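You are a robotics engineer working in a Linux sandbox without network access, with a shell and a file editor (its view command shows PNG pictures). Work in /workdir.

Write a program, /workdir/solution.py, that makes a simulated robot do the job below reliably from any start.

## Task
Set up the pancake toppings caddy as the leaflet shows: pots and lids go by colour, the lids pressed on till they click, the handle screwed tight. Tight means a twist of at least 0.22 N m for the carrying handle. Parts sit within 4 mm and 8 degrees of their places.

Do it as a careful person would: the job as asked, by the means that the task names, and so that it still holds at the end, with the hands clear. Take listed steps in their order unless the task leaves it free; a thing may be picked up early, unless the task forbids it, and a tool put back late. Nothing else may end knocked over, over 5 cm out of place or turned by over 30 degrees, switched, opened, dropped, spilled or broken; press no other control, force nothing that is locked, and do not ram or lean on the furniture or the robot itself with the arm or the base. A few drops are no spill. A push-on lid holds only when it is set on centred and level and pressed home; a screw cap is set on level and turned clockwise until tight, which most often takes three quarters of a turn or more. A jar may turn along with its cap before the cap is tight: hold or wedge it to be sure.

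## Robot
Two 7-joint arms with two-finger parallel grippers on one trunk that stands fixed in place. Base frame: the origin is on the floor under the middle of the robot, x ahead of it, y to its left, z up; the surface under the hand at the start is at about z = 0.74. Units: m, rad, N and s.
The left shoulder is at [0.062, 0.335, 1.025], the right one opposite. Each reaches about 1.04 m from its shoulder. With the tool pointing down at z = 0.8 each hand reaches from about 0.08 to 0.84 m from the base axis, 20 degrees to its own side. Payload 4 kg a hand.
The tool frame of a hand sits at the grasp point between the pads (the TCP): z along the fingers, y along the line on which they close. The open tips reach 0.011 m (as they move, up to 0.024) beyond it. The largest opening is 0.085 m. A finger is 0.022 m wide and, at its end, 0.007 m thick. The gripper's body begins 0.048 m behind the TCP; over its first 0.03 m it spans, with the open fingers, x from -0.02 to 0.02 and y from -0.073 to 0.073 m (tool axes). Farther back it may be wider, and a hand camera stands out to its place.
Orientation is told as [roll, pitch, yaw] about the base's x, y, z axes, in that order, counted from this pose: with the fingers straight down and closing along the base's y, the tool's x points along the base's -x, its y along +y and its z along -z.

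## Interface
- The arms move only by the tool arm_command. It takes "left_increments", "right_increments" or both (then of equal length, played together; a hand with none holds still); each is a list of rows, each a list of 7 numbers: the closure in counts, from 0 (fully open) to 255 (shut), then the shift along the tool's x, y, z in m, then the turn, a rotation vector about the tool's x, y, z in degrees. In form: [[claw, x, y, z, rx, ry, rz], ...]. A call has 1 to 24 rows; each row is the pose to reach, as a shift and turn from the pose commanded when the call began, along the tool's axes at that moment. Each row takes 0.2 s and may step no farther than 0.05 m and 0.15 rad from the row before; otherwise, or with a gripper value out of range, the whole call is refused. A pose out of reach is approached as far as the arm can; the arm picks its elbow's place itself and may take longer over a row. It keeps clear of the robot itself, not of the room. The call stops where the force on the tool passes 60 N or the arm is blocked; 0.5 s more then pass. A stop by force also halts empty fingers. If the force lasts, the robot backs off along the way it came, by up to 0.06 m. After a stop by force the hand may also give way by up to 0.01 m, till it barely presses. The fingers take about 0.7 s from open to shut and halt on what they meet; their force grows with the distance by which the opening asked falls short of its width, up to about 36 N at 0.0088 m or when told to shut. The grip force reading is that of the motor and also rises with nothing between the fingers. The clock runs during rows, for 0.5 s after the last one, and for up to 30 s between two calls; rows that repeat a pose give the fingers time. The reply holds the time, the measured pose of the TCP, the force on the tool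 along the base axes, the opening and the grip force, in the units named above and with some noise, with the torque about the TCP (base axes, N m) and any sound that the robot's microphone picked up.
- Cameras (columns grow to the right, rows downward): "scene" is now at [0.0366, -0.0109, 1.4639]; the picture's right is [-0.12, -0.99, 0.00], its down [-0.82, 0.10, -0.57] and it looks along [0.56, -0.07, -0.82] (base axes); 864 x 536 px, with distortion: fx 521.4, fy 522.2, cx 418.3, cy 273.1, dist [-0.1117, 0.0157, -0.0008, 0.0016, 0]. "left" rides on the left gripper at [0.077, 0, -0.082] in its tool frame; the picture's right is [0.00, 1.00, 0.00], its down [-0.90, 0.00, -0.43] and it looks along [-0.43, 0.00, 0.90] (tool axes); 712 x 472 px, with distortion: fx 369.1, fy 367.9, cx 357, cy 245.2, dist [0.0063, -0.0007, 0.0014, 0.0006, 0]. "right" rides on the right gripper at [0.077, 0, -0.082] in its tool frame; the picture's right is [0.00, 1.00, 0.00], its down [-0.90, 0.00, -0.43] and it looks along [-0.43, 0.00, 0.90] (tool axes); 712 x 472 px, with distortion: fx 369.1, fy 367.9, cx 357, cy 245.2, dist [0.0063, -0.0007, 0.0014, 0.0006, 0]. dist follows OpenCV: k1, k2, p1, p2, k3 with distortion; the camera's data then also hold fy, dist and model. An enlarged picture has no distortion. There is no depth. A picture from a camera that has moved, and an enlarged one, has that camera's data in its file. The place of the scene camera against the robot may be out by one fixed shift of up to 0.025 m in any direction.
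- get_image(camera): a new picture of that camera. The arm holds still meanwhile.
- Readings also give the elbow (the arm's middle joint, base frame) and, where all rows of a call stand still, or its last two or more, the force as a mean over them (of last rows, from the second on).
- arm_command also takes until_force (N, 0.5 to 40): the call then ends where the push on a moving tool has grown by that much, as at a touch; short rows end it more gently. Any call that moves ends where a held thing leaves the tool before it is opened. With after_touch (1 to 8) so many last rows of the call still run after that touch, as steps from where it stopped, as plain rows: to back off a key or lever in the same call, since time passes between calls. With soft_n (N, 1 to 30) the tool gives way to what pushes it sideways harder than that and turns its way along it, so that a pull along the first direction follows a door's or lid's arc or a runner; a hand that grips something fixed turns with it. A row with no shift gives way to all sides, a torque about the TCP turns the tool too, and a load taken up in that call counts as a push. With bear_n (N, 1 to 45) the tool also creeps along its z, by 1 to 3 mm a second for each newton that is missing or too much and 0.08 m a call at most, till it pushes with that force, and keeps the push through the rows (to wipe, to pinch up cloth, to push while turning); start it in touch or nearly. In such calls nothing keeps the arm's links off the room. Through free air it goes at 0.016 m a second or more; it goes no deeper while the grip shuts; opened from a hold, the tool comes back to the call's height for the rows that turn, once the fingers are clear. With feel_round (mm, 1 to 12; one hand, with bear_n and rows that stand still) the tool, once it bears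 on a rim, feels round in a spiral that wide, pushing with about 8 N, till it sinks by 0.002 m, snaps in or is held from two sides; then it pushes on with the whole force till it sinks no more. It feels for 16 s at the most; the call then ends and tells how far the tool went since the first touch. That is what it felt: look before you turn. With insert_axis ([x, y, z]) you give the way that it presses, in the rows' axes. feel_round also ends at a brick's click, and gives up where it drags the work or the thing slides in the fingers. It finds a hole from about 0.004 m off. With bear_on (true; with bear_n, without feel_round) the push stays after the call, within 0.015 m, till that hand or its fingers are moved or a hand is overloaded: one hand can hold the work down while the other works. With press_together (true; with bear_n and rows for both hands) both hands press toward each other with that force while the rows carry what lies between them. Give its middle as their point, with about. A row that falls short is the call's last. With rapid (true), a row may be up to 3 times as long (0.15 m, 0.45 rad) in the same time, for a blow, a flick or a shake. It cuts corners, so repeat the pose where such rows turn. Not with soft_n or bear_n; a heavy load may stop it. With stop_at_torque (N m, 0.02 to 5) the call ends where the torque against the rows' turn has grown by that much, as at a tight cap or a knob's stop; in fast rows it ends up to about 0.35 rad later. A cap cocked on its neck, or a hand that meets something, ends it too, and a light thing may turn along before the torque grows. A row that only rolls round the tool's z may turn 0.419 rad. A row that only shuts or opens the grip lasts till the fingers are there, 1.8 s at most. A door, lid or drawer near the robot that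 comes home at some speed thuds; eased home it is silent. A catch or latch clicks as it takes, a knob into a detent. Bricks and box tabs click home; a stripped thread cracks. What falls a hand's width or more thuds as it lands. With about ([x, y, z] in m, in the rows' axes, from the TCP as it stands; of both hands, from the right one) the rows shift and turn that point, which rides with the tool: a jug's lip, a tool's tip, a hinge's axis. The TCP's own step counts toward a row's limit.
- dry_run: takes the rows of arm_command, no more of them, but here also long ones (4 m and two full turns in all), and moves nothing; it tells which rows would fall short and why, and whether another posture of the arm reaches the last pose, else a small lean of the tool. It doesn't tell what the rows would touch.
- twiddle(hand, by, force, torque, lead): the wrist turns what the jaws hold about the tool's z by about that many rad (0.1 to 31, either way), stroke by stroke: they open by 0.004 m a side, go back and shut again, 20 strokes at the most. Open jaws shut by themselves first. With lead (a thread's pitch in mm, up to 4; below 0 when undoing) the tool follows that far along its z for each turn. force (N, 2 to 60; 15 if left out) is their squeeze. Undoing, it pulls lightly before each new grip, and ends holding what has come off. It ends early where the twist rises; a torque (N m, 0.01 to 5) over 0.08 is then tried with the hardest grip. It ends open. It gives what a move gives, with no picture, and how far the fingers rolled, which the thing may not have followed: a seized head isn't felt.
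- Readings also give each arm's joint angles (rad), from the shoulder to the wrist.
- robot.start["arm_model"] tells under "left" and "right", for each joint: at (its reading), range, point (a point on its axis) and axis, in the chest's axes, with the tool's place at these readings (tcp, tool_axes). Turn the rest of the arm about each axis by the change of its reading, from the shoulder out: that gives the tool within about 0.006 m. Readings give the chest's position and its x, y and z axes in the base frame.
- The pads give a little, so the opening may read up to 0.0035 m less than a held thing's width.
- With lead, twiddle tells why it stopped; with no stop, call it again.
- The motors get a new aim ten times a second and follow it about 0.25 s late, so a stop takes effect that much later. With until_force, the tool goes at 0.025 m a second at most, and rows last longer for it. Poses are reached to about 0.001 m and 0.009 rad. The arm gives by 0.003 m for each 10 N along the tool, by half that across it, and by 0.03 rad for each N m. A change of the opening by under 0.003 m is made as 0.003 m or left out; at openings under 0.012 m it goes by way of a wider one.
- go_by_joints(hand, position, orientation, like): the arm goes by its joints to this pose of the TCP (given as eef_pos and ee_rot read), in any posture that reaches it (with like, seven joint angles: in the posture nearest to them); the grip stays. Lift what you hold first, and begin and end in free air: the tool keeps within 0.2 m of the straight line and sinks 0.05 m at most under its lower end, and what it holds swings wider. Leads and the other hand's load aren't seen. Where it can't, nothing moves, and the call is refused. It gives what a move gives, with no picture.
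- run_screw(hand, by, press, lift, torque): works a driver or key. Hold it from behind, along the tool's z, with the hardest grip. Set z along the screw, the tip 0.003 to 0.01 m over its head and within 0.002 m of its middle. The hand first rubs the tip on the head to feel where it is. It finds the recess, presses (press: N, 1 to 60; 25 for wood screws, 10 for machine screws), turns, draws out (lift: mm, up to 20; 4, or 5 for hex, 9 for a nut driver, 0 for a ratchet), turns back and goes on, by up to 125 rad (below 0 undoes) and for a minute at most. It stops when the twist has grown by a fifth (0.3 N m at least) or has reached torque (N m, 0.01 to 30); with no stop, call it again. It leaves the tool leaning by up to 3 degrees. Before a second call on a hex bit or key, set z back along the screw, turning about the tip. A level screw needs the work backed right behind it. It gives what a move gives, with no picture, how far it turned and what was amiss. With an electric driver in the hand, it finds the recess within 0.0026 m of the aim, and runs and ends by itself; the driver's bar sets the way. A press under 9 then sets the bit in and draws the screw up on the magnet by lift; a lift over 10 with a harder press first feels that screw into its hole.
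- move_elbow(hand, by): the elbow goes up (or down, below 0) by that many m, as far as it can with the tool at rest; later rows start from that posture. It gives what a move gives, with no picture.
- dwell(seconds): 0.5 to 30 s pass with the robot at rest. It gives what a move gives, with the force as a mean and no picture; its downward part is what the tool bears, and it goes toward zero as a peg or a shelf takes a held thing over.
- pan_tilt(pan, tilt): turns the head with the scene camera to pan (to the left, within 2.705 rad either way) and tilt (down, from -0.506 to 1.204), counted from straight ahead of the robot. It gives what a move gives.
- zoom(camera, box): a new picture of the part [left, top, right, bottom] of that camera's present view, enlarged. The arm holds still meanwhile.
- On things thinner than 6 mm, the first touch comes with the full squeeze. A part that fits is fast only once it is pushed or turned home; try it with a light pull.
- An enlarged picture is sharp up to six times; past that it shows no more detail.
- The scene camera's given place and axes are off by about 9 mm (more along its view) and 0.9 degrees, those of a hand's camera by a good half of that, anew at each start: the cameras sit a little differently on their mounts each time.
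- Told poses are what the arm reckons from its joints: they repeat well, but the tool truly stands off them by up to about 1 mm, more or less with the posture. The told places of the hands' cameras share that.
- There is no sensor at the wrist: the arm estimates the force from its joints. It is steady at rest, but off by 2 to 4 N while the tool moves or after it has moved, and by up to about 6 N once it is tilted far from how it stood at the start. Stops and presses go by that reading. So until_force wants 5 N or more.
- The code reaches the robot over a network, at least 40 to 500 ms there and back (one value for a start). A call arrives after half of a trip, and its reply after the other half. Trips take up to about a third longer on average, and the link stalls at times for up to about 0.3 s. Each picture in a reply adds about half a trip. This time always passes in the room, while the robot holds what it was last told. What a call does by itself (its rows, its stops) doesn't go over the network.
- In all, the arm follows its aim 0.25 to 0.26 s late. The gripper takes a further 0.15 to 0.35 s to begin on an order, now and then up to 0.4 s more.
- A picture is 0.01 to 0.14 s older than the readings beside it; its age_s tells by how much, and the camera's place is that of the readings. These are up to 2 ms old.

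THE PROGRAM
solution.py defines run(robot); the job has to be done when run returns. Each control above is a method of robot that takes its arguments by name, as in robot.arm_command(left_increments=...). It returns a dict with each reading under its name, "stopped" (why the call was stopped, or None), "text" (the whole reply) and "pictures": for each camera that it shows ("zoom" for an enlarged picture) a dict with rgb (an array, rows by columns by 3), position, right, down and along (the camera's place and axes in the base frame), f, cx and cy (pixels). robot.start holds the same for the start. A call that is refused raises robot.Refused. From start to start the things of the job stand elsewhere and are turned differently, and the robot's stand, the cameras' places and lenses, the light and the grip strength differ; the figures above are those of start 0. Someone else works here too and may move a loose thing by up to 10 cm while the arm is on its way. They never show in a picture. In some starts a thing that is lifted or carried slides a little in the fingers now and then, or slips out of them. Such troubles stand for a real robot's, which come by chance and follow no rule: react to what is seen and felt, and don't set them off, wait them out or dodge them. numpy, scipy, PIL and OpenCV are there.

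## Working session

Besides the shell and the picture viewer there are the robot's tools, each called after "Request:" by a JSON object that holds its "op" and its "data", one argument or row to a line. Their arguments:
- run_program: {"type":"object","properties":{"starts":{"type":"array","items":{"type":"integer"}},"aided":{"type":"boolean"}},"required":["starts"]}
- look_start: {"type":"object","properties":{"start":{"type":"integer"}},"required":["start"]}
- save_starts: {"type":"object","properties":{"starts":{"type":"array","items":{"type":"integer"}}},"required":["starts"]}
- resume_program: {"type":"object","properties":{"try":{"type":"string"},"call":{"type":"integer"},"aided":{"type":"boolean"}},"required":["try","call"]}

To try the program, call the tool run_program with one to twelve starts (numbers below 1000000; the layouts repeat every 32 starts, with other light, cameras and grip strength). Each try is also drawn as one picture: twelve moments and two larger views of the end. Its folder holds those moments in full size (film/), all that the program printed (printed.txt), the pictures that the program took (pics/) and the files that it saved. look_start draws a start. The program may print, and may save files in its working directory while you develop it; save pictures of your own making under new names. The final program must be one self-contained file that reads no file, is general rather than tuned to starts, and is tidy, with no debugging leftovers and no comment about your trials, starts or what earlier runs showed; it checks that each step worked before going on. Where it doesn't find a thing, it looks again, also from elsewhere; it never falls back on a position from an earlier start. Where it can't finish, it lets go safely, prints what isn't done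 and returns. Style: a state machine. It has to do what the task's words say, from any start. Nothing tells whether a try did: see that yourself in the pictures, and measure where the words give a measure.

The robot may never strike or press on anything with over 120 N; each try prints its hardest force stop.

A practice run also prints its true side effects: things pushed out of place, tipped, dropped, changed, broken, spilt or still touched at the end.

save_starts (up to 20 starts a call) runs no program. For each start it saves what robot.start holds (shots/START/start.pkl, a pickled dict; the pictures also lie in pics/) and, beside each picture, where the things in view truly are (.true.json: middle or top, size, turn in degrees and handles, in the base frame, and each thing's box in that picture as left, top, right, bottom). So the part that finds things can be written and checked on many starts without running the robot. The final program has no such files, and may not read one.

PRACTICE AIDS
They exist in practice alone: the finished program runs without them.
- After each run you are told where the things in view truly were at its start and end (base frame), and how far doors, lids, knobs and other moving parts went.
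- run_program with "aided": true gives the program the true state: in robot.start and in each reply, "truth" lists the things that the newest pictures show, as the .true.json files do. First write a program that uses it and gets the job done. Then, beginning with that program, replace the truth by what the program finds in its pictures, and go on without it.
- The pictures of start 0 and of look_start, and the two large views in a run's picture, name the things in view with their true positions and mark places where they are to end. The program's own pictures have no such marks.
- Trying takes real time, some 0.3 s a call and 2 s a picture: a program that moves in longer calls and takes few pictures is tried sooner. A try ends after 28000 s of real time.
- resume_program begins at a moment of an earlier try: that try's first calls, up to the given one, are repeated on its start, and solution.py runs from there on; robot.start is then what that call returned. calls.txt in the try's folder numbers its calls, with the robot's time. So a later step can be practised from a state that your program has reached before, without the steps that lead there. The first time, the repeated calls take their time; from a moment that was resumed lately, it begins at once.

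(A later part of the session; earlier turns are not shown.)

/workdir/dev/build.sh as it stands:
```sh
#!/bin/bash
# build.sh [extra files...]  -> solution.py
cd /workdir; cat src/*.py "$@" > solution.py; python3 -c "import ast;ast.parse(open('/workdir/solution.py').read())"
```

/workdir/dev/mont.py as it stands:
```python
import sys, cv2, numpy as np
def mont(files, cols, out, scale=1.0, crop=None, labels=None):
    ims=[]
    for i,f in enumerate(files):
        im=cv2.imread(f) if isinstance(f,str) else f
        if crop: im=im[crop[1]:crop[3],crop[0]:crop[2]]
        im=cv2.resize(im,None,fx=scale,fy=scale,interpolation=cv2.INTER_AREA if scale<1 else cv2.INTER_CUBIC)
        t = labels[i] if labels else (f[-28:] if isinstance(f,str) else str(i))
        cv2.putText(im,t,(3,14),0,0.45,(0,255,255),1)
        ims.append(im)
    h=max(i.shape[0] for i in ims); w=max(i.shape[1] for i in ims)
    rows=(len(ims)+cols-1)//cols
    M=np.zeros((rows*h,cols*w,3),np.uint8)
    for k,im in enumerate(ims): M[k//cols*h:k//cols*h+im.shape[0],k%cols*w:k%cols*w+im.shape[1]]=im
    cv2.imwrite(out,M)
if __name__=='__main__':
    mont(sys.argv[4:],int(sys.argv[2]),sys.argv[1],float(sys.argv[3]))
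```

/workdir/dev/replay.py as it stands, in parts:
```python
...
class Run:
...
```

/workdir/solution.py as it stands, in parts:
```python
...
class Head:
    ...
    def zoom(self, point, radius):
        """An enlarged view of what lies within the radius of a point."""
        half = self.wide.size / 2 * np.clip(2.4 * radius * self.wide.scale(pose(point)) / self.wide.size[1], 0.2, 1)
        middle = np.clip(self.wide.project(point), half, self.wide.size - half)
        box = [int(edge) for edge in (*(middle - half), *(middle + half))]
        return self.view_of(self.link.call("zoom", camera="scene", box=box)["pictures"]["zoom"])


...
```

```bash
cd /workdir; cat src/40_arm.py
```

```text
# --------------------------------------------------------------------------------------
# The arms.
# --------------------------------------------------------------------------------------

UPPER_ARM, FOREARM = 0.421, 0.314
STRETCH_RANGE = (0.28, 0.718)
BEND_RANGE = (0.3, 1.95)
ROLL_LIMIT = 1.3
TWIST_LIMIT = 2.8
ROWS_PER_CALL = 24
TOUCH_FORCE = 7


# The distance from shoulder to wrist, and the wrist's three joint angles.
Posture = namedtuple("Posture", "stretch roll bend twist")


class Trouble(Exception):
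    """A step did not work out; the message says how."""


def tool_pose(position, yaw, pitch=0.0):
    """Fingers down, then leaned; at yaw 0 the camera is on the robot's side and pitch < 0 points away."""
    return level(position, yaw) @ turn("y", pitch) @ pose(rotation=FINGERS_DOWN)


def aimed(point, yaw, pitch, distance):
    """The tool pose from which the hand's camera sees the point just over the finger tips."""
    tool = tool_pose(point, yaw, pitch)
    return tool @ pose(-HAND_CAMERA - distance * np.array([-0.35, 0, 0.937]))


def lean_of(tool):
    return np.pi - tilt_of(tool)


def yaw_and_lean(tool):
    """Splits a tool's orientation into a turn about the vertical and a lean (rotation vector) after it."""
    rotation = Rotation.from_matrix(tool[:3, :3] @ FINGERS_DOWN)
    _, _, z, w = rotation.as_quat()
    yaw = 2 * np.arctan2(z, w)
    return yaw, (Rotation.from_euler("z", -yaw) * rotation).as_rotvec()


def between(start, end, step, angle_step):
    """The poses of a straight move in even steps, without its start."""
    change = to_step(inverse(start) @ end)
    count = int(max(length(change[:3]) / step, length(change[3:]) / angle_step) + 0.999) or 1
    return [start @ from_step(change * i / count) for i in range(1, count + 1)]


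class Link:
    """Passes calls to the robot, and keeps the newest readings and the sounds."""

    def __init__(self, robot):
        self.robot = robot
        self.readings = dict(robot.start)
        self.heard = ""

    def call(self, control, **arguments):
        try:
            reply = getattr(self.robot, control)(**arguments)
        except self.robot.Refused as refusal:
            raise Trouble(f"{control} was refused: {refusal}") from refusal
        self.readings.update(reply)
        self.heard += reply["text"].partition("heard:")[2]
        return reply


class Arm:
    def __init__(self, link, name):
        self.link, self.name = link, name
        self.side = 1 if name == "left" else -1
        self.camera = Camera(link.robot.start["pictures"][name], self.tool)
        self.shoulder = np.add(link.readings["chest position"], link.robot.start["arm_model"][name]["point"][1])
        self.home = tool_pose((0.37, 0.58 * self.side, 1.08), np.pi / 2 * self.side)
        self.opening = FULL_OPENING
        self.view = None

    def reading(self, what):
        return np.array(self.link.readings[f"{self.name}_{what}"])

    @property
    def tool(self):
        turned = Rotation.from_euler("xyz", self.reading("ee_rot")).as_matrix()
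        return pose(self.reading("eef_pos"), turned @ FINGERS_DOWN)

    @property
    def gap(self):
        return float(self.reading("finger_gap"))

    @property
    def hand(self):
        return hand_model(round(self.gap * 1000))

    def solids(self):
        """The hand and the arm's two long links, as they stand."""
        joints = [self.shoulder, self.reading("elbow"), moved(self.tool, WRIST)]
        ball = rounded_block(0.06, 0.06, 0.12, 0.06)[::5] - (0, 0, 0.06)
        return ([solid.at(self.tool) for solid in self.hand.solids]
                + [Solid(np.vstack([ball + near, ball + far])) for near, far in zip(joints, joints[1:])])

    def grips(self, width):
        """Whether the fingers are shut on something of about that width."""
        return abs(self.gap - width) < min(0.0045, width / 4) and self.reading("grip_force") > 8

    def posture(self, tool):
        """The posture in which the arm reaches the pose with its elbow up."""
        reach = moved(tool, WRIST) - self.shoulder
        stretch = length(reach)
        cosine = (FOREARM ** 2 + stretch ** 2 - UPPER_ARM ** 2) / (2 * FOREARM * stretch)
        slope = np.arcsin(reach[2] / stretch) - np.arccos(np.clip(cosine, -1, 1))
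        along, aside, up = (turn("y", slope) @ turn("z", -bearing(reach)) @ tool)[:3, :3]
        return Posture(stretch, np.arctan2(aside[2], -up[2]), np.arccos(np.clip(along[2], -1, 1)),
                       self.side * np.arctan2(-along[1], along[0]))

    def strain(self, tool):
        """How awkward the pose is; infinite if it is out of reach."""
        stretch, roll, bend, twist = self.posture(tool)
        if not (STRETCH_RANGE[0] < stretch < STRETCH_RANGE[1] and BEND_RANGE[0] < bend < BEND_RANGE[1]
                and abs(roll) < ROLL_LIMIT and abs(twist) < TWIST_LIMIT and lean_of(tool) < 1.1):
            return np.inf
        return (3 * lean_of(tool) + max(-tool[2, 0], 0) + 0.05 * abs(twist) + ramp(abs(twist), 2.2, TWIST_LIMIT)
                + 0.7 * ramp(stretch, 0.68, STRETCH_RANGE[1]) + 0.7 * ramp(stretch, 0.38, STRETCH_RANGE[0]))

    def can_follow(self, way):
        """Whether the joints stay within their ranges through the poses."""
        _, rolls, bends, twists = np.transpose([self.posture(tool) for tool in way])
        twists = np.unwrap(np.r_[self.reading("joint angles")[6], twists])
        return (abs(twists[-1]) < np.pi and bends.max() < BEND_RANGE[1] + 0.05 and abs(rolls).max() < ROLL_LIMIT + 0.25
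                and max(tool[2, 3] for tool in way) < 1.2)

    def in_reach(self, tool):
        """The pose, shifted level toward or away from the shoulder as far as the arm's length demands."""
        reach = moved(tool, WRIST) - self.shoulder
        stretch = np.clip(length(reach), STRETCH_RANGE[0] - 0.01, STRETCH_RANGE[1] + 0.006)
        flat = np.sqrt(max(stretch ** 2 - reach[2] ** 2, 0))
        return shift(*reach[:2] * (flat / length(reach[:2]) - 1)) @ tool

    def command(self, poses, **options):
        """One call, with a row for each pose; returns why it was stopped, or None."""
        claw = float(np.clip(round(255 * (1 - self.opening / FULL_OPENING)), 0, 255))
        back = inverse(self.tool)
        steps = [to_step(back @ target) for target in poses]
        rows = [[claw, *step[:3].tolist(), *np.degrees(step[3:]).tolist()] for step in steps]
        return self.link.call("arm_command", **{f"{self.name}_increments": rows}, **options)["stopped"]

    def follow(self, path, step=0.045, angle_step=0.14, **options):
        """Goes through the poses; returns why it was stopped, or None."""
        path = list(path)
        while path:
            poses, last = [], self.tool
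            while path and len(poses) < ROWS_PER_CALL:
                steps = between(last, path[0], step, angle_step)
                if len(poses) + len(steps) <= ROWS_PER_CALL:
                    last = path.pop(0)
                poses += steps[:ROWS_PER_CALL - len(poses)]
            stopped = self.command(poses, **options)
            if stopped:
                return stopped
            miss = to_step(inverse(self.tool) @ poses[-1])
            if length(miss[:3]) > 0.015 or length(miss[3:]) > 0.1:
                return "the arm fell short"
        return None

    def move(self, path, **options):
        stopped = self.follow(path, **options)
        if stopped:
            raise Trouble(f"{self.name} arm: {stopped}")

    def feel(self, *path):
        """Goes slowly through the poses; returns whether a touch stopped it."""
        stopped = self.follow(path, step=0.005, until_force=TOUCH_FORCE)
        if stopped and "as much as was asked" not in stopped:
            raise Trouble(f"{self.name} arm: {stopped}")
        return bool(stopped)

    def lean(self, depth, until=lambda: True):
        """Presses down by aiming lower, `depth` at a time, then eases off; returns how far the tool really sank."""
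        first, aimed_lower = self.tool[2, 3], 0.0
        while aimed_lower == 0 or not until() and aimed_lower < 0.06:
            if self.command([shift(z=-depth) @ self.tool] * 2):
                return first - self.tool[2, 3]
            aimed_lower += depth
        pressed, sunk = self.tool, first - self.tool[2, 3]
        self.command([shift(z=(aimed_lower - sunk) * share) @ pressed for share in (0.5, 1)])
        if self.tool[2, 3] > pressed[2, 3] + 0.003:
            self.feel(pressed)
        return sunk

    def settle(self, target, tolerance=0.0005):
        """Trims the pose by the readings."""
        for _ in range(4):
            error = to_step(inverse(self.tool) @ target)
            if length(error[:3]) < tolerance and length(error[3:]) < 10 * tolerance:
                return
            self.move([target], step=0.01, angle_step=0.05)

    def set_opening(self, opening):
        self.opening = opening
        self.command([self.tool] * 2)

    def rise(self, height, draw=0.0):
        """Goes straight up, after drawing back along the fingers by `draw`."""
        drawn = self.tool @ shift(z=-draw)
        shares = (0 if draw else 0.1, 0.3, 0.6, 1)
        self.move([self.in_reach(shift(z=height * share) @ drawn) for share in shares], step=0.03)

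    def is_contorted(self):
        """Whether the joints have left the elbow-up posture that the plans count on."""
        _, shoulder, swivel, _, roll, bend, _ = self.reading("joint angles")
        return shoulder < 0 or abs(swivel) > 0.6 or bend < 0 or abs(roll) > 2

    def unfold(self):
        """Goes home by the joints, so that the arm works elbow up whatever posture it was in."""
        self.link.call("go_by_joints", hand=self.name, position=place_of(self.home).tolist(),
                       orientation=[0, 0, self.side * np.pi / 2], like=[-0.65, 0.25, 0, 1.55, 0, 1.35, 2.2])

    def look(self):
        picture = self.link.call("get_image", camera=self.name)["pictures"][self.name]
        self.view = View(picture, self.camera, self.tool, self.hand.fingers.at(self.tool))
        return self.view

    def look_at_hand(self):
        """A new picture in the tool's frame."""
        return self.look().of_carrier().behind(self.hand.fingers.solids)
```

```bash
cd /workdir; python3 - <<'E'
import pickle
exec(open('dev/replay.py').read())
for r in ('041_start2063','041_start2067','041_start2070'):
    R=Run(r)
    for c in R.calls[1:]:
        if c[0]=='twiddle': print(r,c[1],'\n   ',c[2]['stopped'],'|',c[2]['fingers rolled'],'|',[l for l in c[2]['text'].splitlines() if 'heard' in l or 'twist' in l or 'torque' in l])
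E
python3 -c "
import random;random.seed(5)
L=[4,7,15,23,24,26,27,29,31,0,1,2]
print([random.randrange(200,30000)*32+l for l in L])"
```

```text
041_start2063 {'hand': 'left', 'by': 25, 'force': 20, 'torque': 0.33, 'lead': 1.25} 
    None | 15.882 | ['left_wrist_torque: [0.21, 0.01, 0.0]', 'right_wrist_torque: [-0.19, 0.06, 0.08]']
041_start2063 {'hand': 'left', 'by': 25, 'force': 20, 'torque': 0.33, 'lead': 1.25} 
    the twist at the wrist rose to the torque asked for | 3.176 | ['left_wrist_torque: [0.19, 0.2, 0.0]', 'right_wrist_torque: [-0.12, 0.12, 0.09]', 'stopped: the twist at the wrist rose to the torque asked for']
041_start2067 {'hand': 'left', 'by': 25, 'force': 20, 'torque': 0.33, 'lead': 1.25} 
    None | 15.533 | ['left_wrist_torque: [-0.01, 0.12, 0.07]', 'right_wrist_torque: [-0.42, -0.16, 0.21]']
041_start2067 {'hand': 'left', 'by': 25, 'force': 20, 'torque': 0.33, 'lead': 1.25} 
    the twist at the wrist rose to the torque asked for | 3.368 | ['left_wrist_torque: [0.35, -0.16, 0.06]', 'right_wrist_torque: [-0.25, 0.23, 0.24]', 'stopped: the twist at the wrist rose to the torque asked for']
041_start2070 {'hand': 'left', 'by': 25, 'force': 20, 'torque': 0.33, 'lead': 1.25} 
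    None | 15.708 | ['left_wrist_torque: [0.15, -0.06, -0.09]', 'right_wrist_torque: [0.04, -0.09, 0.06]']
041_start2070 {'hand': 'left', 'by': 25, 'force': 20, 'torque': 0.33, 'lead': 1.25} 
    the twist at the wrist rose to the torque asked for | 3.194 | ['left_wrist_torque: [0.31, 0.18, 0.04]', 'right_wrist_torque: [0.24, -0.1, 0.06]', 'stopped: the twist at the wrist rose to the torque asked for']
[659556, 274247, 784207, 382359, 840216, 730394, 888795, 782237, 690111, 562176, 36801, 887554]
```

```bash
cd /workdir; grep -n -A2 "twiddle" runs/041_start2070/calls.txt | cut -c1-160; cat > dev/torque_test.py <<'E'
import numpy as np
def run(robot):
    def yaw():
        r = robot.get_image(camera="left")
        return [(t.get("turn"), t) for t in r["truth"] if "handle" in str(t.get("name"))]
    def torque():
        return np.mean([robot.dwell(seconds=0.5)["left_wrist_torque"][2] for _ in range(4)])
    print("open", yaw(), torque())
    r = robot.arm_command(left_increments=[[255, 0, 0, 0, 0, 0, 0]] * 3)
    base = torque()
    print("shut", r["left_finger_gap"], r["left_grip_force"], base, yaw())
    for k in range(14):
        r = robot.arm_command(left_increments=[[255, 0, 0, 0, 0, 0, 0.6]] * 2)
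        print(k, "rot", r["left_ee_rot"][2], "torque %.3f" % (torque() - base), [y[0] for y in yaw()], r["text"].partition("heard:")[2])
    robot.arm_command(left_increments=[[100, 0, 0, 0, 0, 0, 0]] * 3)
    print("open", yaw(), torque())
E
cp dev/torque_test.py solution.py; head -c 600 shots/1000/pics/000_scene.true.json 2>/dev/null || ls shots/1000 shots/1000/pics
```

```text
305:305 673.7 s twiddle
306:306 710.4 s twiddle
307-307 711.5 s arm_command
308-308 713.0 s arm_command
{"time_s": 0.0, "things": [{"name": "marble cooler", "centre": [0.554, 0.0, 0.783], "size": [0.23, 0.172, 0.086], "yaw": -176.0, "tilt": 0, "foot_top_z": [0.74, 0.826], "box": [376, 195, 486, 320]}, {"name": "ice pack", "centre": [0.749, 0.07, 0.748], "size": [0.054, 0.13, 0.017], "yaw": 5.0, "tilt": 0, "foot_top_z": [0.74, 0.757], "box": [360, 166, 428, 193]}, {"name": "ice pack", "centre": [0.721, -0.082, 0.748], "size": [0.054, 0.13, 0.017], "yaw": 2.0, "tilt": 0, "foot_top_z": [0.74, 0.757], "box": [438, 179, 507, 204]}, {"name": "sour cream pot", "centre": [0.753, -0.286, 0.766], "size": 
```

```bash
cd /workdir; grep -n "def truth_of" -A12 dev/lib.py | head -20; sed -i 's/\[(t.get("turn"), t) for t in r\["truth"\] if "handle" in str(t.get("name"))\]/[(t.get("yaw"), t.get("centre")) for t in r["truth"] if "handle" in str(t.get("name"))]/' dev/torque_test.py; cp dev/torque_test.py solution.py
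```

```text
55:def truth_of(lst):
56-    truth={}
57-    for t in lst: truth.setdefault(t['name'],[]).append(level(t['centre'][:2]+[t['foot_top_z'][0]],np.radians(t['yaw'])))
58-    return truth
59-def survey(s,calibrate=True):
60-    d=f'/workdir/runs/00{5 if 1<=s<=8 else 6}_start{s}'
61-    r=pickle.load(open(d+'/scene.pkl','rb')); p=pic(r); cam=Camera(p,told_frame(p)); v=View(p,cam,told_frame(p),[]); T=truth_of(r['truth'])
62-    zp=json.load(open(d+'/pics/006_zoom.json')); zp['rgb']=cv2.imread(d+'/pics/006_zoom.png')[...,::-1]; z=View(zp,cam,told_frame(zp),[])
63-    if calibrate:
64-        th=[(LIDS[c],T[c+' pot lid'][0]) for c in NAMES if c+' pot lid' in T]+[(DECK,T['caddy deck'][0])]+[(ICE_PACK,w) for w in T['ice pack']]
65-        fits=[]
66-        for m,w in th:
67-            g=Fit(m,w,np.array([.03,.03,.001,0,0,.03*(not m.round)])).refine([v],.035)
```

Request:
{"op": "resume_program", "data": {
  "try": "041_start2070",
  "call": 306,
  "aided": true
}}

```text
start 2070: the program ran to its end; ended at 812 s after 101 calls; force stops 0; side effects: none; picture: runs/042_start2070/film.png
truly, at the start (base frame, m): marble cooler middle [0.59, -0.019, 0.783], turned -95.0 degrees; ice pack middle [0.751, 0.09, 0.748], turned 2.0 degrees; ice pack middle [0.73, -0.065, 0.748], turned -1.0 degrees; sour cream pot middle [0.776, -0.29, 0.766], turned -95.0 degrees; apple sauce pot middle [0.604, -0.199, 0.766], turned -111.0 degrees; chives pot middle [0.722, -0.198, 0.766], turned 46.0 degrees; cranberry pot middle [0.567, -0.308, 0.766], turned -64.0 degrees; caddy deck middle [0.468, 0.283, 0.754], turned -104.0 degrees; topping spoon middle [0.725, 0.41, 0.809], turned -90.0 degrees; topping spoon middle [0.725, 0.36, 0.809], turned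 -90.0 degrees; topping spoon middle [0.725, 0.31, 0.809], turned -90.0 degrees; topping spoon middle [0.725, 0.26, 0.809], turned -90.0 degrees; blue pot lid middle [0.775, -0.406, 0.752], turned -110.0 degrees; yellow pot lid middle [0.346, -0.196, 0.752], turned 151.0 degrees; green pot lid middle [0.67, -0.325, 0.752], turned -162.0 degrees; red pot lid middle [0.361, -0.057, 0.752], turned 73.0 degrees
truly, at the end (base frame, m): marble cooler middle [0.591, -0.019, 0.783], turned -95.0 degrees; ice pack middle [0.586, -0.068, 0.762], turned 85.0 degrees; ice pack middle [0.596, 0.032, 0.762], turned 85.0 degrees; sour cream pot middle [0.776, -0.29, 0.766], turned -95.0 degrees; apple sauce pot middle [0.604, -0.199, 0.766], turned -111.0 degrees; chives pot middle [0.722, -0.198, 0.766], turned 46.0 degrees; cranberry pot middle [0.567, -0.308, 0.766], turned -64.0 degrees; caddy deck middle [0.591, -0.019, 0.799], turned -95.0 degrees; topping spoon middle [0.725, 0.41, 0.809], turned -90.0 degrees; topping spoon middle [0.725, 0.36, 0.809], turned -90.0 degrees; topping spoon middle [0.725, 0.31, 0.809], turned -90.0 degrees; topping spoon middle [0.725, 0.26, 0.809], turned -90.0 degrees; blue pot lid middle [0.775, -0.406, 0.752], turned -110.0 degrees; yellow pot lid middle [0.346, -0.196, 0.752], turned 151.0 degrees; green pot lid middle [0.67, -0.325, 0.752], turned -162.0 degrees; red pot lid middle [0.361, -0.057, 0.752], turned 73.0 degrees
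open [] 0.0375
shut 0.0356 27.5 0.1225 []
0 rot 2.287 torque 0.193 [] 
1 rot 2.283 torque 0.020 [] 
2 rot 2.272 torque 0.182 [] 
3 rot 2.26 torque 0.060 [] 
4 rot 2.252 torque 0.002 [] 
5 rot 2.243 torque 0.210 [] 
6 rot 2.225 torque -0.133 [] 
7 rot 2.216 torque -0.108 [] 
8 rot 2.204 torque -0.185 [] 
9 rot 2.192 torque -0.000 [] 
10 rot 2.184 torque -0.035 [] 
11 rot 2.176 torque 0.177 [] 
12 rot 2.166 torque -0.145 [] 
13 rot 2.154 torque 0.038 [] 
open [] 0.09
```

```bash
cd /workdir; cat > dev/torque_test.py <<'E'
import numpy as np
def run(robot):
    def names(r):
        return [(t["name"], t.get("yaw")) for t in r["truth"]]
    def handle(r):
        return [t.get("yaw") for t in r["truth"] if "handle" in t["name"]]
    for cam in ("left", "right", "scene"):
        print(cam, names(robot.get_image(camera=cam)))
    print("zoom", names(robot.zoom(camera="scene", box=[380, 190, 490, 290])))
    print("zoomL", names(robot.zoom(camera="left", box=[280, 200, 430, 350])))
    base = []
    for k in range(12):
        r = robot.arm_command(left_increments=[[100, 0, 0, 0, 0, 0, 1.5 * (-1) ** k]] * 2)
        base.append(r["left_wrist_torque"][2])
    print("open", base, np.mean(base))
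    r = robot.arm_command(left_increments=[[255, 0, 0, 0, 0, 0, 0]] * 3)
    print("shut", r["left_finger_gap"], r["left_grip_force"], r["left_ee_rot"], handle(robot.get_image(camera="left")))
    for block in range(8):
        tq = []
        for k in range(6):
            r = robot.arm_command(left_increments=[[255, 0, 0, 0, 0, 0, 1.0]] * 2)
            tq.append(r["left_wrist_torque"][2])
            if "heard" in r["text"] or r["stopped"]:
                print("   ", r["text"].partition("heard:")[2], r["stopped"])
        print(block, "rot", r["left_ee_rot"][2], tq, "mean %.3f" % np.mean(tq), handle(robot.get_image(camera="left")))
    robot.arm_command(left_increments=[[100, 0, 0, 0, 0, 0, 0]] * 3)
    print("end", handle(robot.get_image(camera="left")))
E
cp dev/torque_test.py solution.py
```

```text
(no output)
```

Request:
{"op": "resume_program", "data": {
  "try": "041_start2070",
  "call": 306,
  "aided": true
}}

```text
start 2070: the program ran to its end; ended at 781 s after 77 calls; force stops 0; side effects: none; picture: runs/043_start2070/film.png
truly, at the start (base frame, m): marble cooler middle [0.59, -0.019, 0.783], turned -95.0 degrees; ice pack middle [0.751, 0.09, 0.748], turned 2.0 degrees; ice pack middle [0.73, -0.065, 0.748], turned -1.0 degrees; sour cream pot middle [0.776, -0.29, 0.766], turned -95.0 degrees; apple sauce pot middle [0.604, -0.199, 0.766], turned -111.0 degrees; chives pot middle [0.722, -0.198, 0.766], turned 46.0 degrees; cranberry pot middle [0.567, -0.308, 0.766], turned -64.0 degrees; caddy deck middle [0.468, 0.283, 0.754], turned -104.0 degrees; topping spoon middle [0.725, 0.41, 0.809], turned -90.0 degrees; topping spoon middle [0.725, 0.36, 0.809], turned -90.0 degrees; topping spoon middle [0.725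, 0.31, 0.809], turned -90.0 degrees; topping spoon middle [0.725, 0.26, 0.809], turned -90.0 degrees; blue pot lid middle [0.775, -0.406, 0.752], turned -110.0 degrees; yellow pot lid middle [0.346, -0.196, 0.752], turned 151.0 degrees; green pot lid middle [0.67, -0.325, 0.752], turned -162.0 degrees; red pot lid middle [0.361, -0.057, 0.752], turned 73.0 degrees
truly, at the end (base frame, m): marble cooler middle [0.591, -0.019, 0.783], turned -95.0 degrees; ice pack middle [0.586, -0.068, 0.762], turned 85.0 degrees; ice pack middle [0.596, 0.032, 0.762], turned 85.0 degrees; sour cream pot middle [0.776, -0.29, 0.766], turned -95.0 degrees; apple sauce pot middle [0.604, -0.199, 0.766], turned -111.0 degrees; chives pot middle [0.722, -0.198, 0.766], turned 46.0 degrees; cranberry pot middle [0.567, -0.308, 0.766], turned -64.0 degrees; caddy deck middle [0.591, -0.019, 0.799], turned -96.0 degrees; topping spoon middle [0.725, 0.41, 0.809], turned -90.0 degrees; topping spoon middle [0.725, 0.36, 0.809], turned -90.0 degrees; topping spoon middle [0.725, 0.31, 0.809], turned -90.0 degrees; topping spoon middle [0.725, 0.26, 0.809], turned -90.0 degrees; blue pot lid middle [0.775, -0.406, 0.752], turned -110.0 degrees; yellow pot lid middle [0.346, -0.196, 0.752], turned 151.0 degrees; green pot lid middle [0.67, -0.325, 0.752], turned -162.0 degrees; red pot lid middle [0.361, -0.057, 0.752], turned 73.0 degrees
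', -95.0), ('topping spoon', -90.0), ('topping spoon', -90.0), ('topping spoon', -90.0), ('topping spoon', -90.0), ('blue pot lid', -110.0), ('yellow pot lid', 151.0), ('green pot lid', -162.0), ('red pot lid', 73.0)]
right [('marble cooler', -95.0), ('ice pack', 85.0), ('ice pack', 85.0), ('sour cream pot', -95.0), ('apple sauce pot', -111.0), ('chives pot', 46.0), ('cranberry pot', -64.0), ('caddy deck', -95.0), ('topping spoon', -90.0), ('topping spoon', -90.0), ('topping spoon', -90.0), ('topping spoon', -90.0), ('blue pot lid', -110.0), ('yellow pot lid', 151.0), ('green pot lid', -162.0), ('red pot lid', 73.0)]
scene [('marble cooler', -95.0), ('ice pack', 85.0), ('ice pack', 85.0), ('sour cream pot', -95.0), ('apple sauce pot', -111.0), ('chives pot', 46.0), ('cranberry pot', -64.0), ('caddy deck', -95.0), ('topping spoon', -90.0), ('topping spoon', -90.0), ('topping spoon', -90.0), ('topping spoon', -90.0), ('blue pot lid', -110.0), ('yellow pot lid', 151.0), ('green pot lid', -162.0), ('red pot lid', 73.0)]
zoom [('marble cooler', -95.0), ('ice pack', 85.0), ('ice pack', 85.0), ('sour cream pot', -95.0), ('apple sauce pot', -111.0), ('chives pot', 46.0), ('cranberry pot', -64.0), ('caddy deck', -95.0), ('topping spoon', -90.0), ('topping spoon', -90.0), ('topping spoon', -90.0), ('topping spoon', -90.0), ('blue pot lid', -110.0), ('yellow pot lid', 151.0), ('green pot lid', -162.0), ('red pot lid', 73.0)]
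zoomL [('marble cooler', -95.0), ('ice pack', 85.0), ('ice pack', 85.0), ('sour cream pot', -95.0), ('apple sauce pot', -111.0), ('chives pot', 46.0), ('cranberry pot', -64.0), ('caddy deck', -95.0), ('topping spoon', -90.0), ('topping spoon', -90.0), ('topping spoon', -90.0), ('topping spoon', -90.0), ('blue pot lid', -110.0), ('yellow pot lid', 151.0), ('green pot lid', -162.0), ('red pot lid', 73.0)]
open [0.0, 0.01, 0.07, -0.02, -0.11, -0.14, -0.05, -0.02, -0.01, 0.08, -0.01, -0.02] -0.018333333333333333
shut 0.0356 28.3 [0.004, 0.012, 2.288] []
0 rot 2.203 [0.42, 0.55, 0.49, 0.56, 0.49, 0.51] mean 0.503 []
1 rot 2.093 [0.53, 0.61, 0.6, 0.63, 0.63, 0.31] mean 0.552 []
2 rot 1.993 [0.58, 0.62, 0.65, 0.57, 0.65, 0.7] mean 0.628 []
3 rot 1.892 [0.65, 0.69, 0.53, 0.61, 0.24, 0.48] mean 0.533 []
4 rot 1.786 [0.44, 0.42, 0.35, 0.59, 0.59, 0.47] mean 0.477 []
5 rot 1.684 [0.39, 0.47, 0.59, 0.52, 0.51, 0.56] mean 0.507 []
6 rot 1.578 [0.68, 0.57, 0.34, 0.74, 0.43, 0.62] mean 0.563 []
7 rot 1.47 [0.67, 0.7, 0.6, 0.59, 0.61, 0.61] mean 0.630 []
end []
```

```bash
cd /workdir; dev/build.sh; wc -l solution.py; awk 'length>120' solution.py | wc -l; grep -nE "open\(|pickle|truth|import " solution.py; tail -4 solution.py; md5sum solution.py; cp solution.py /tmp/solution_044.py
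```

```text
2213 solution.py
0
7:import contextlib
8:import copy
9:import enum
10:import functools
11:import itertools
12:from collections import Counter, namedtuple
14:import cv2
15:import numpy as np
16:from scipy.spatial import ConvexHull
17:from scipy.spatial.transform import Rotation


def run(robot):
    Job(robot).run()
79b200c28592464c06c69400378bff86  solution.py
```

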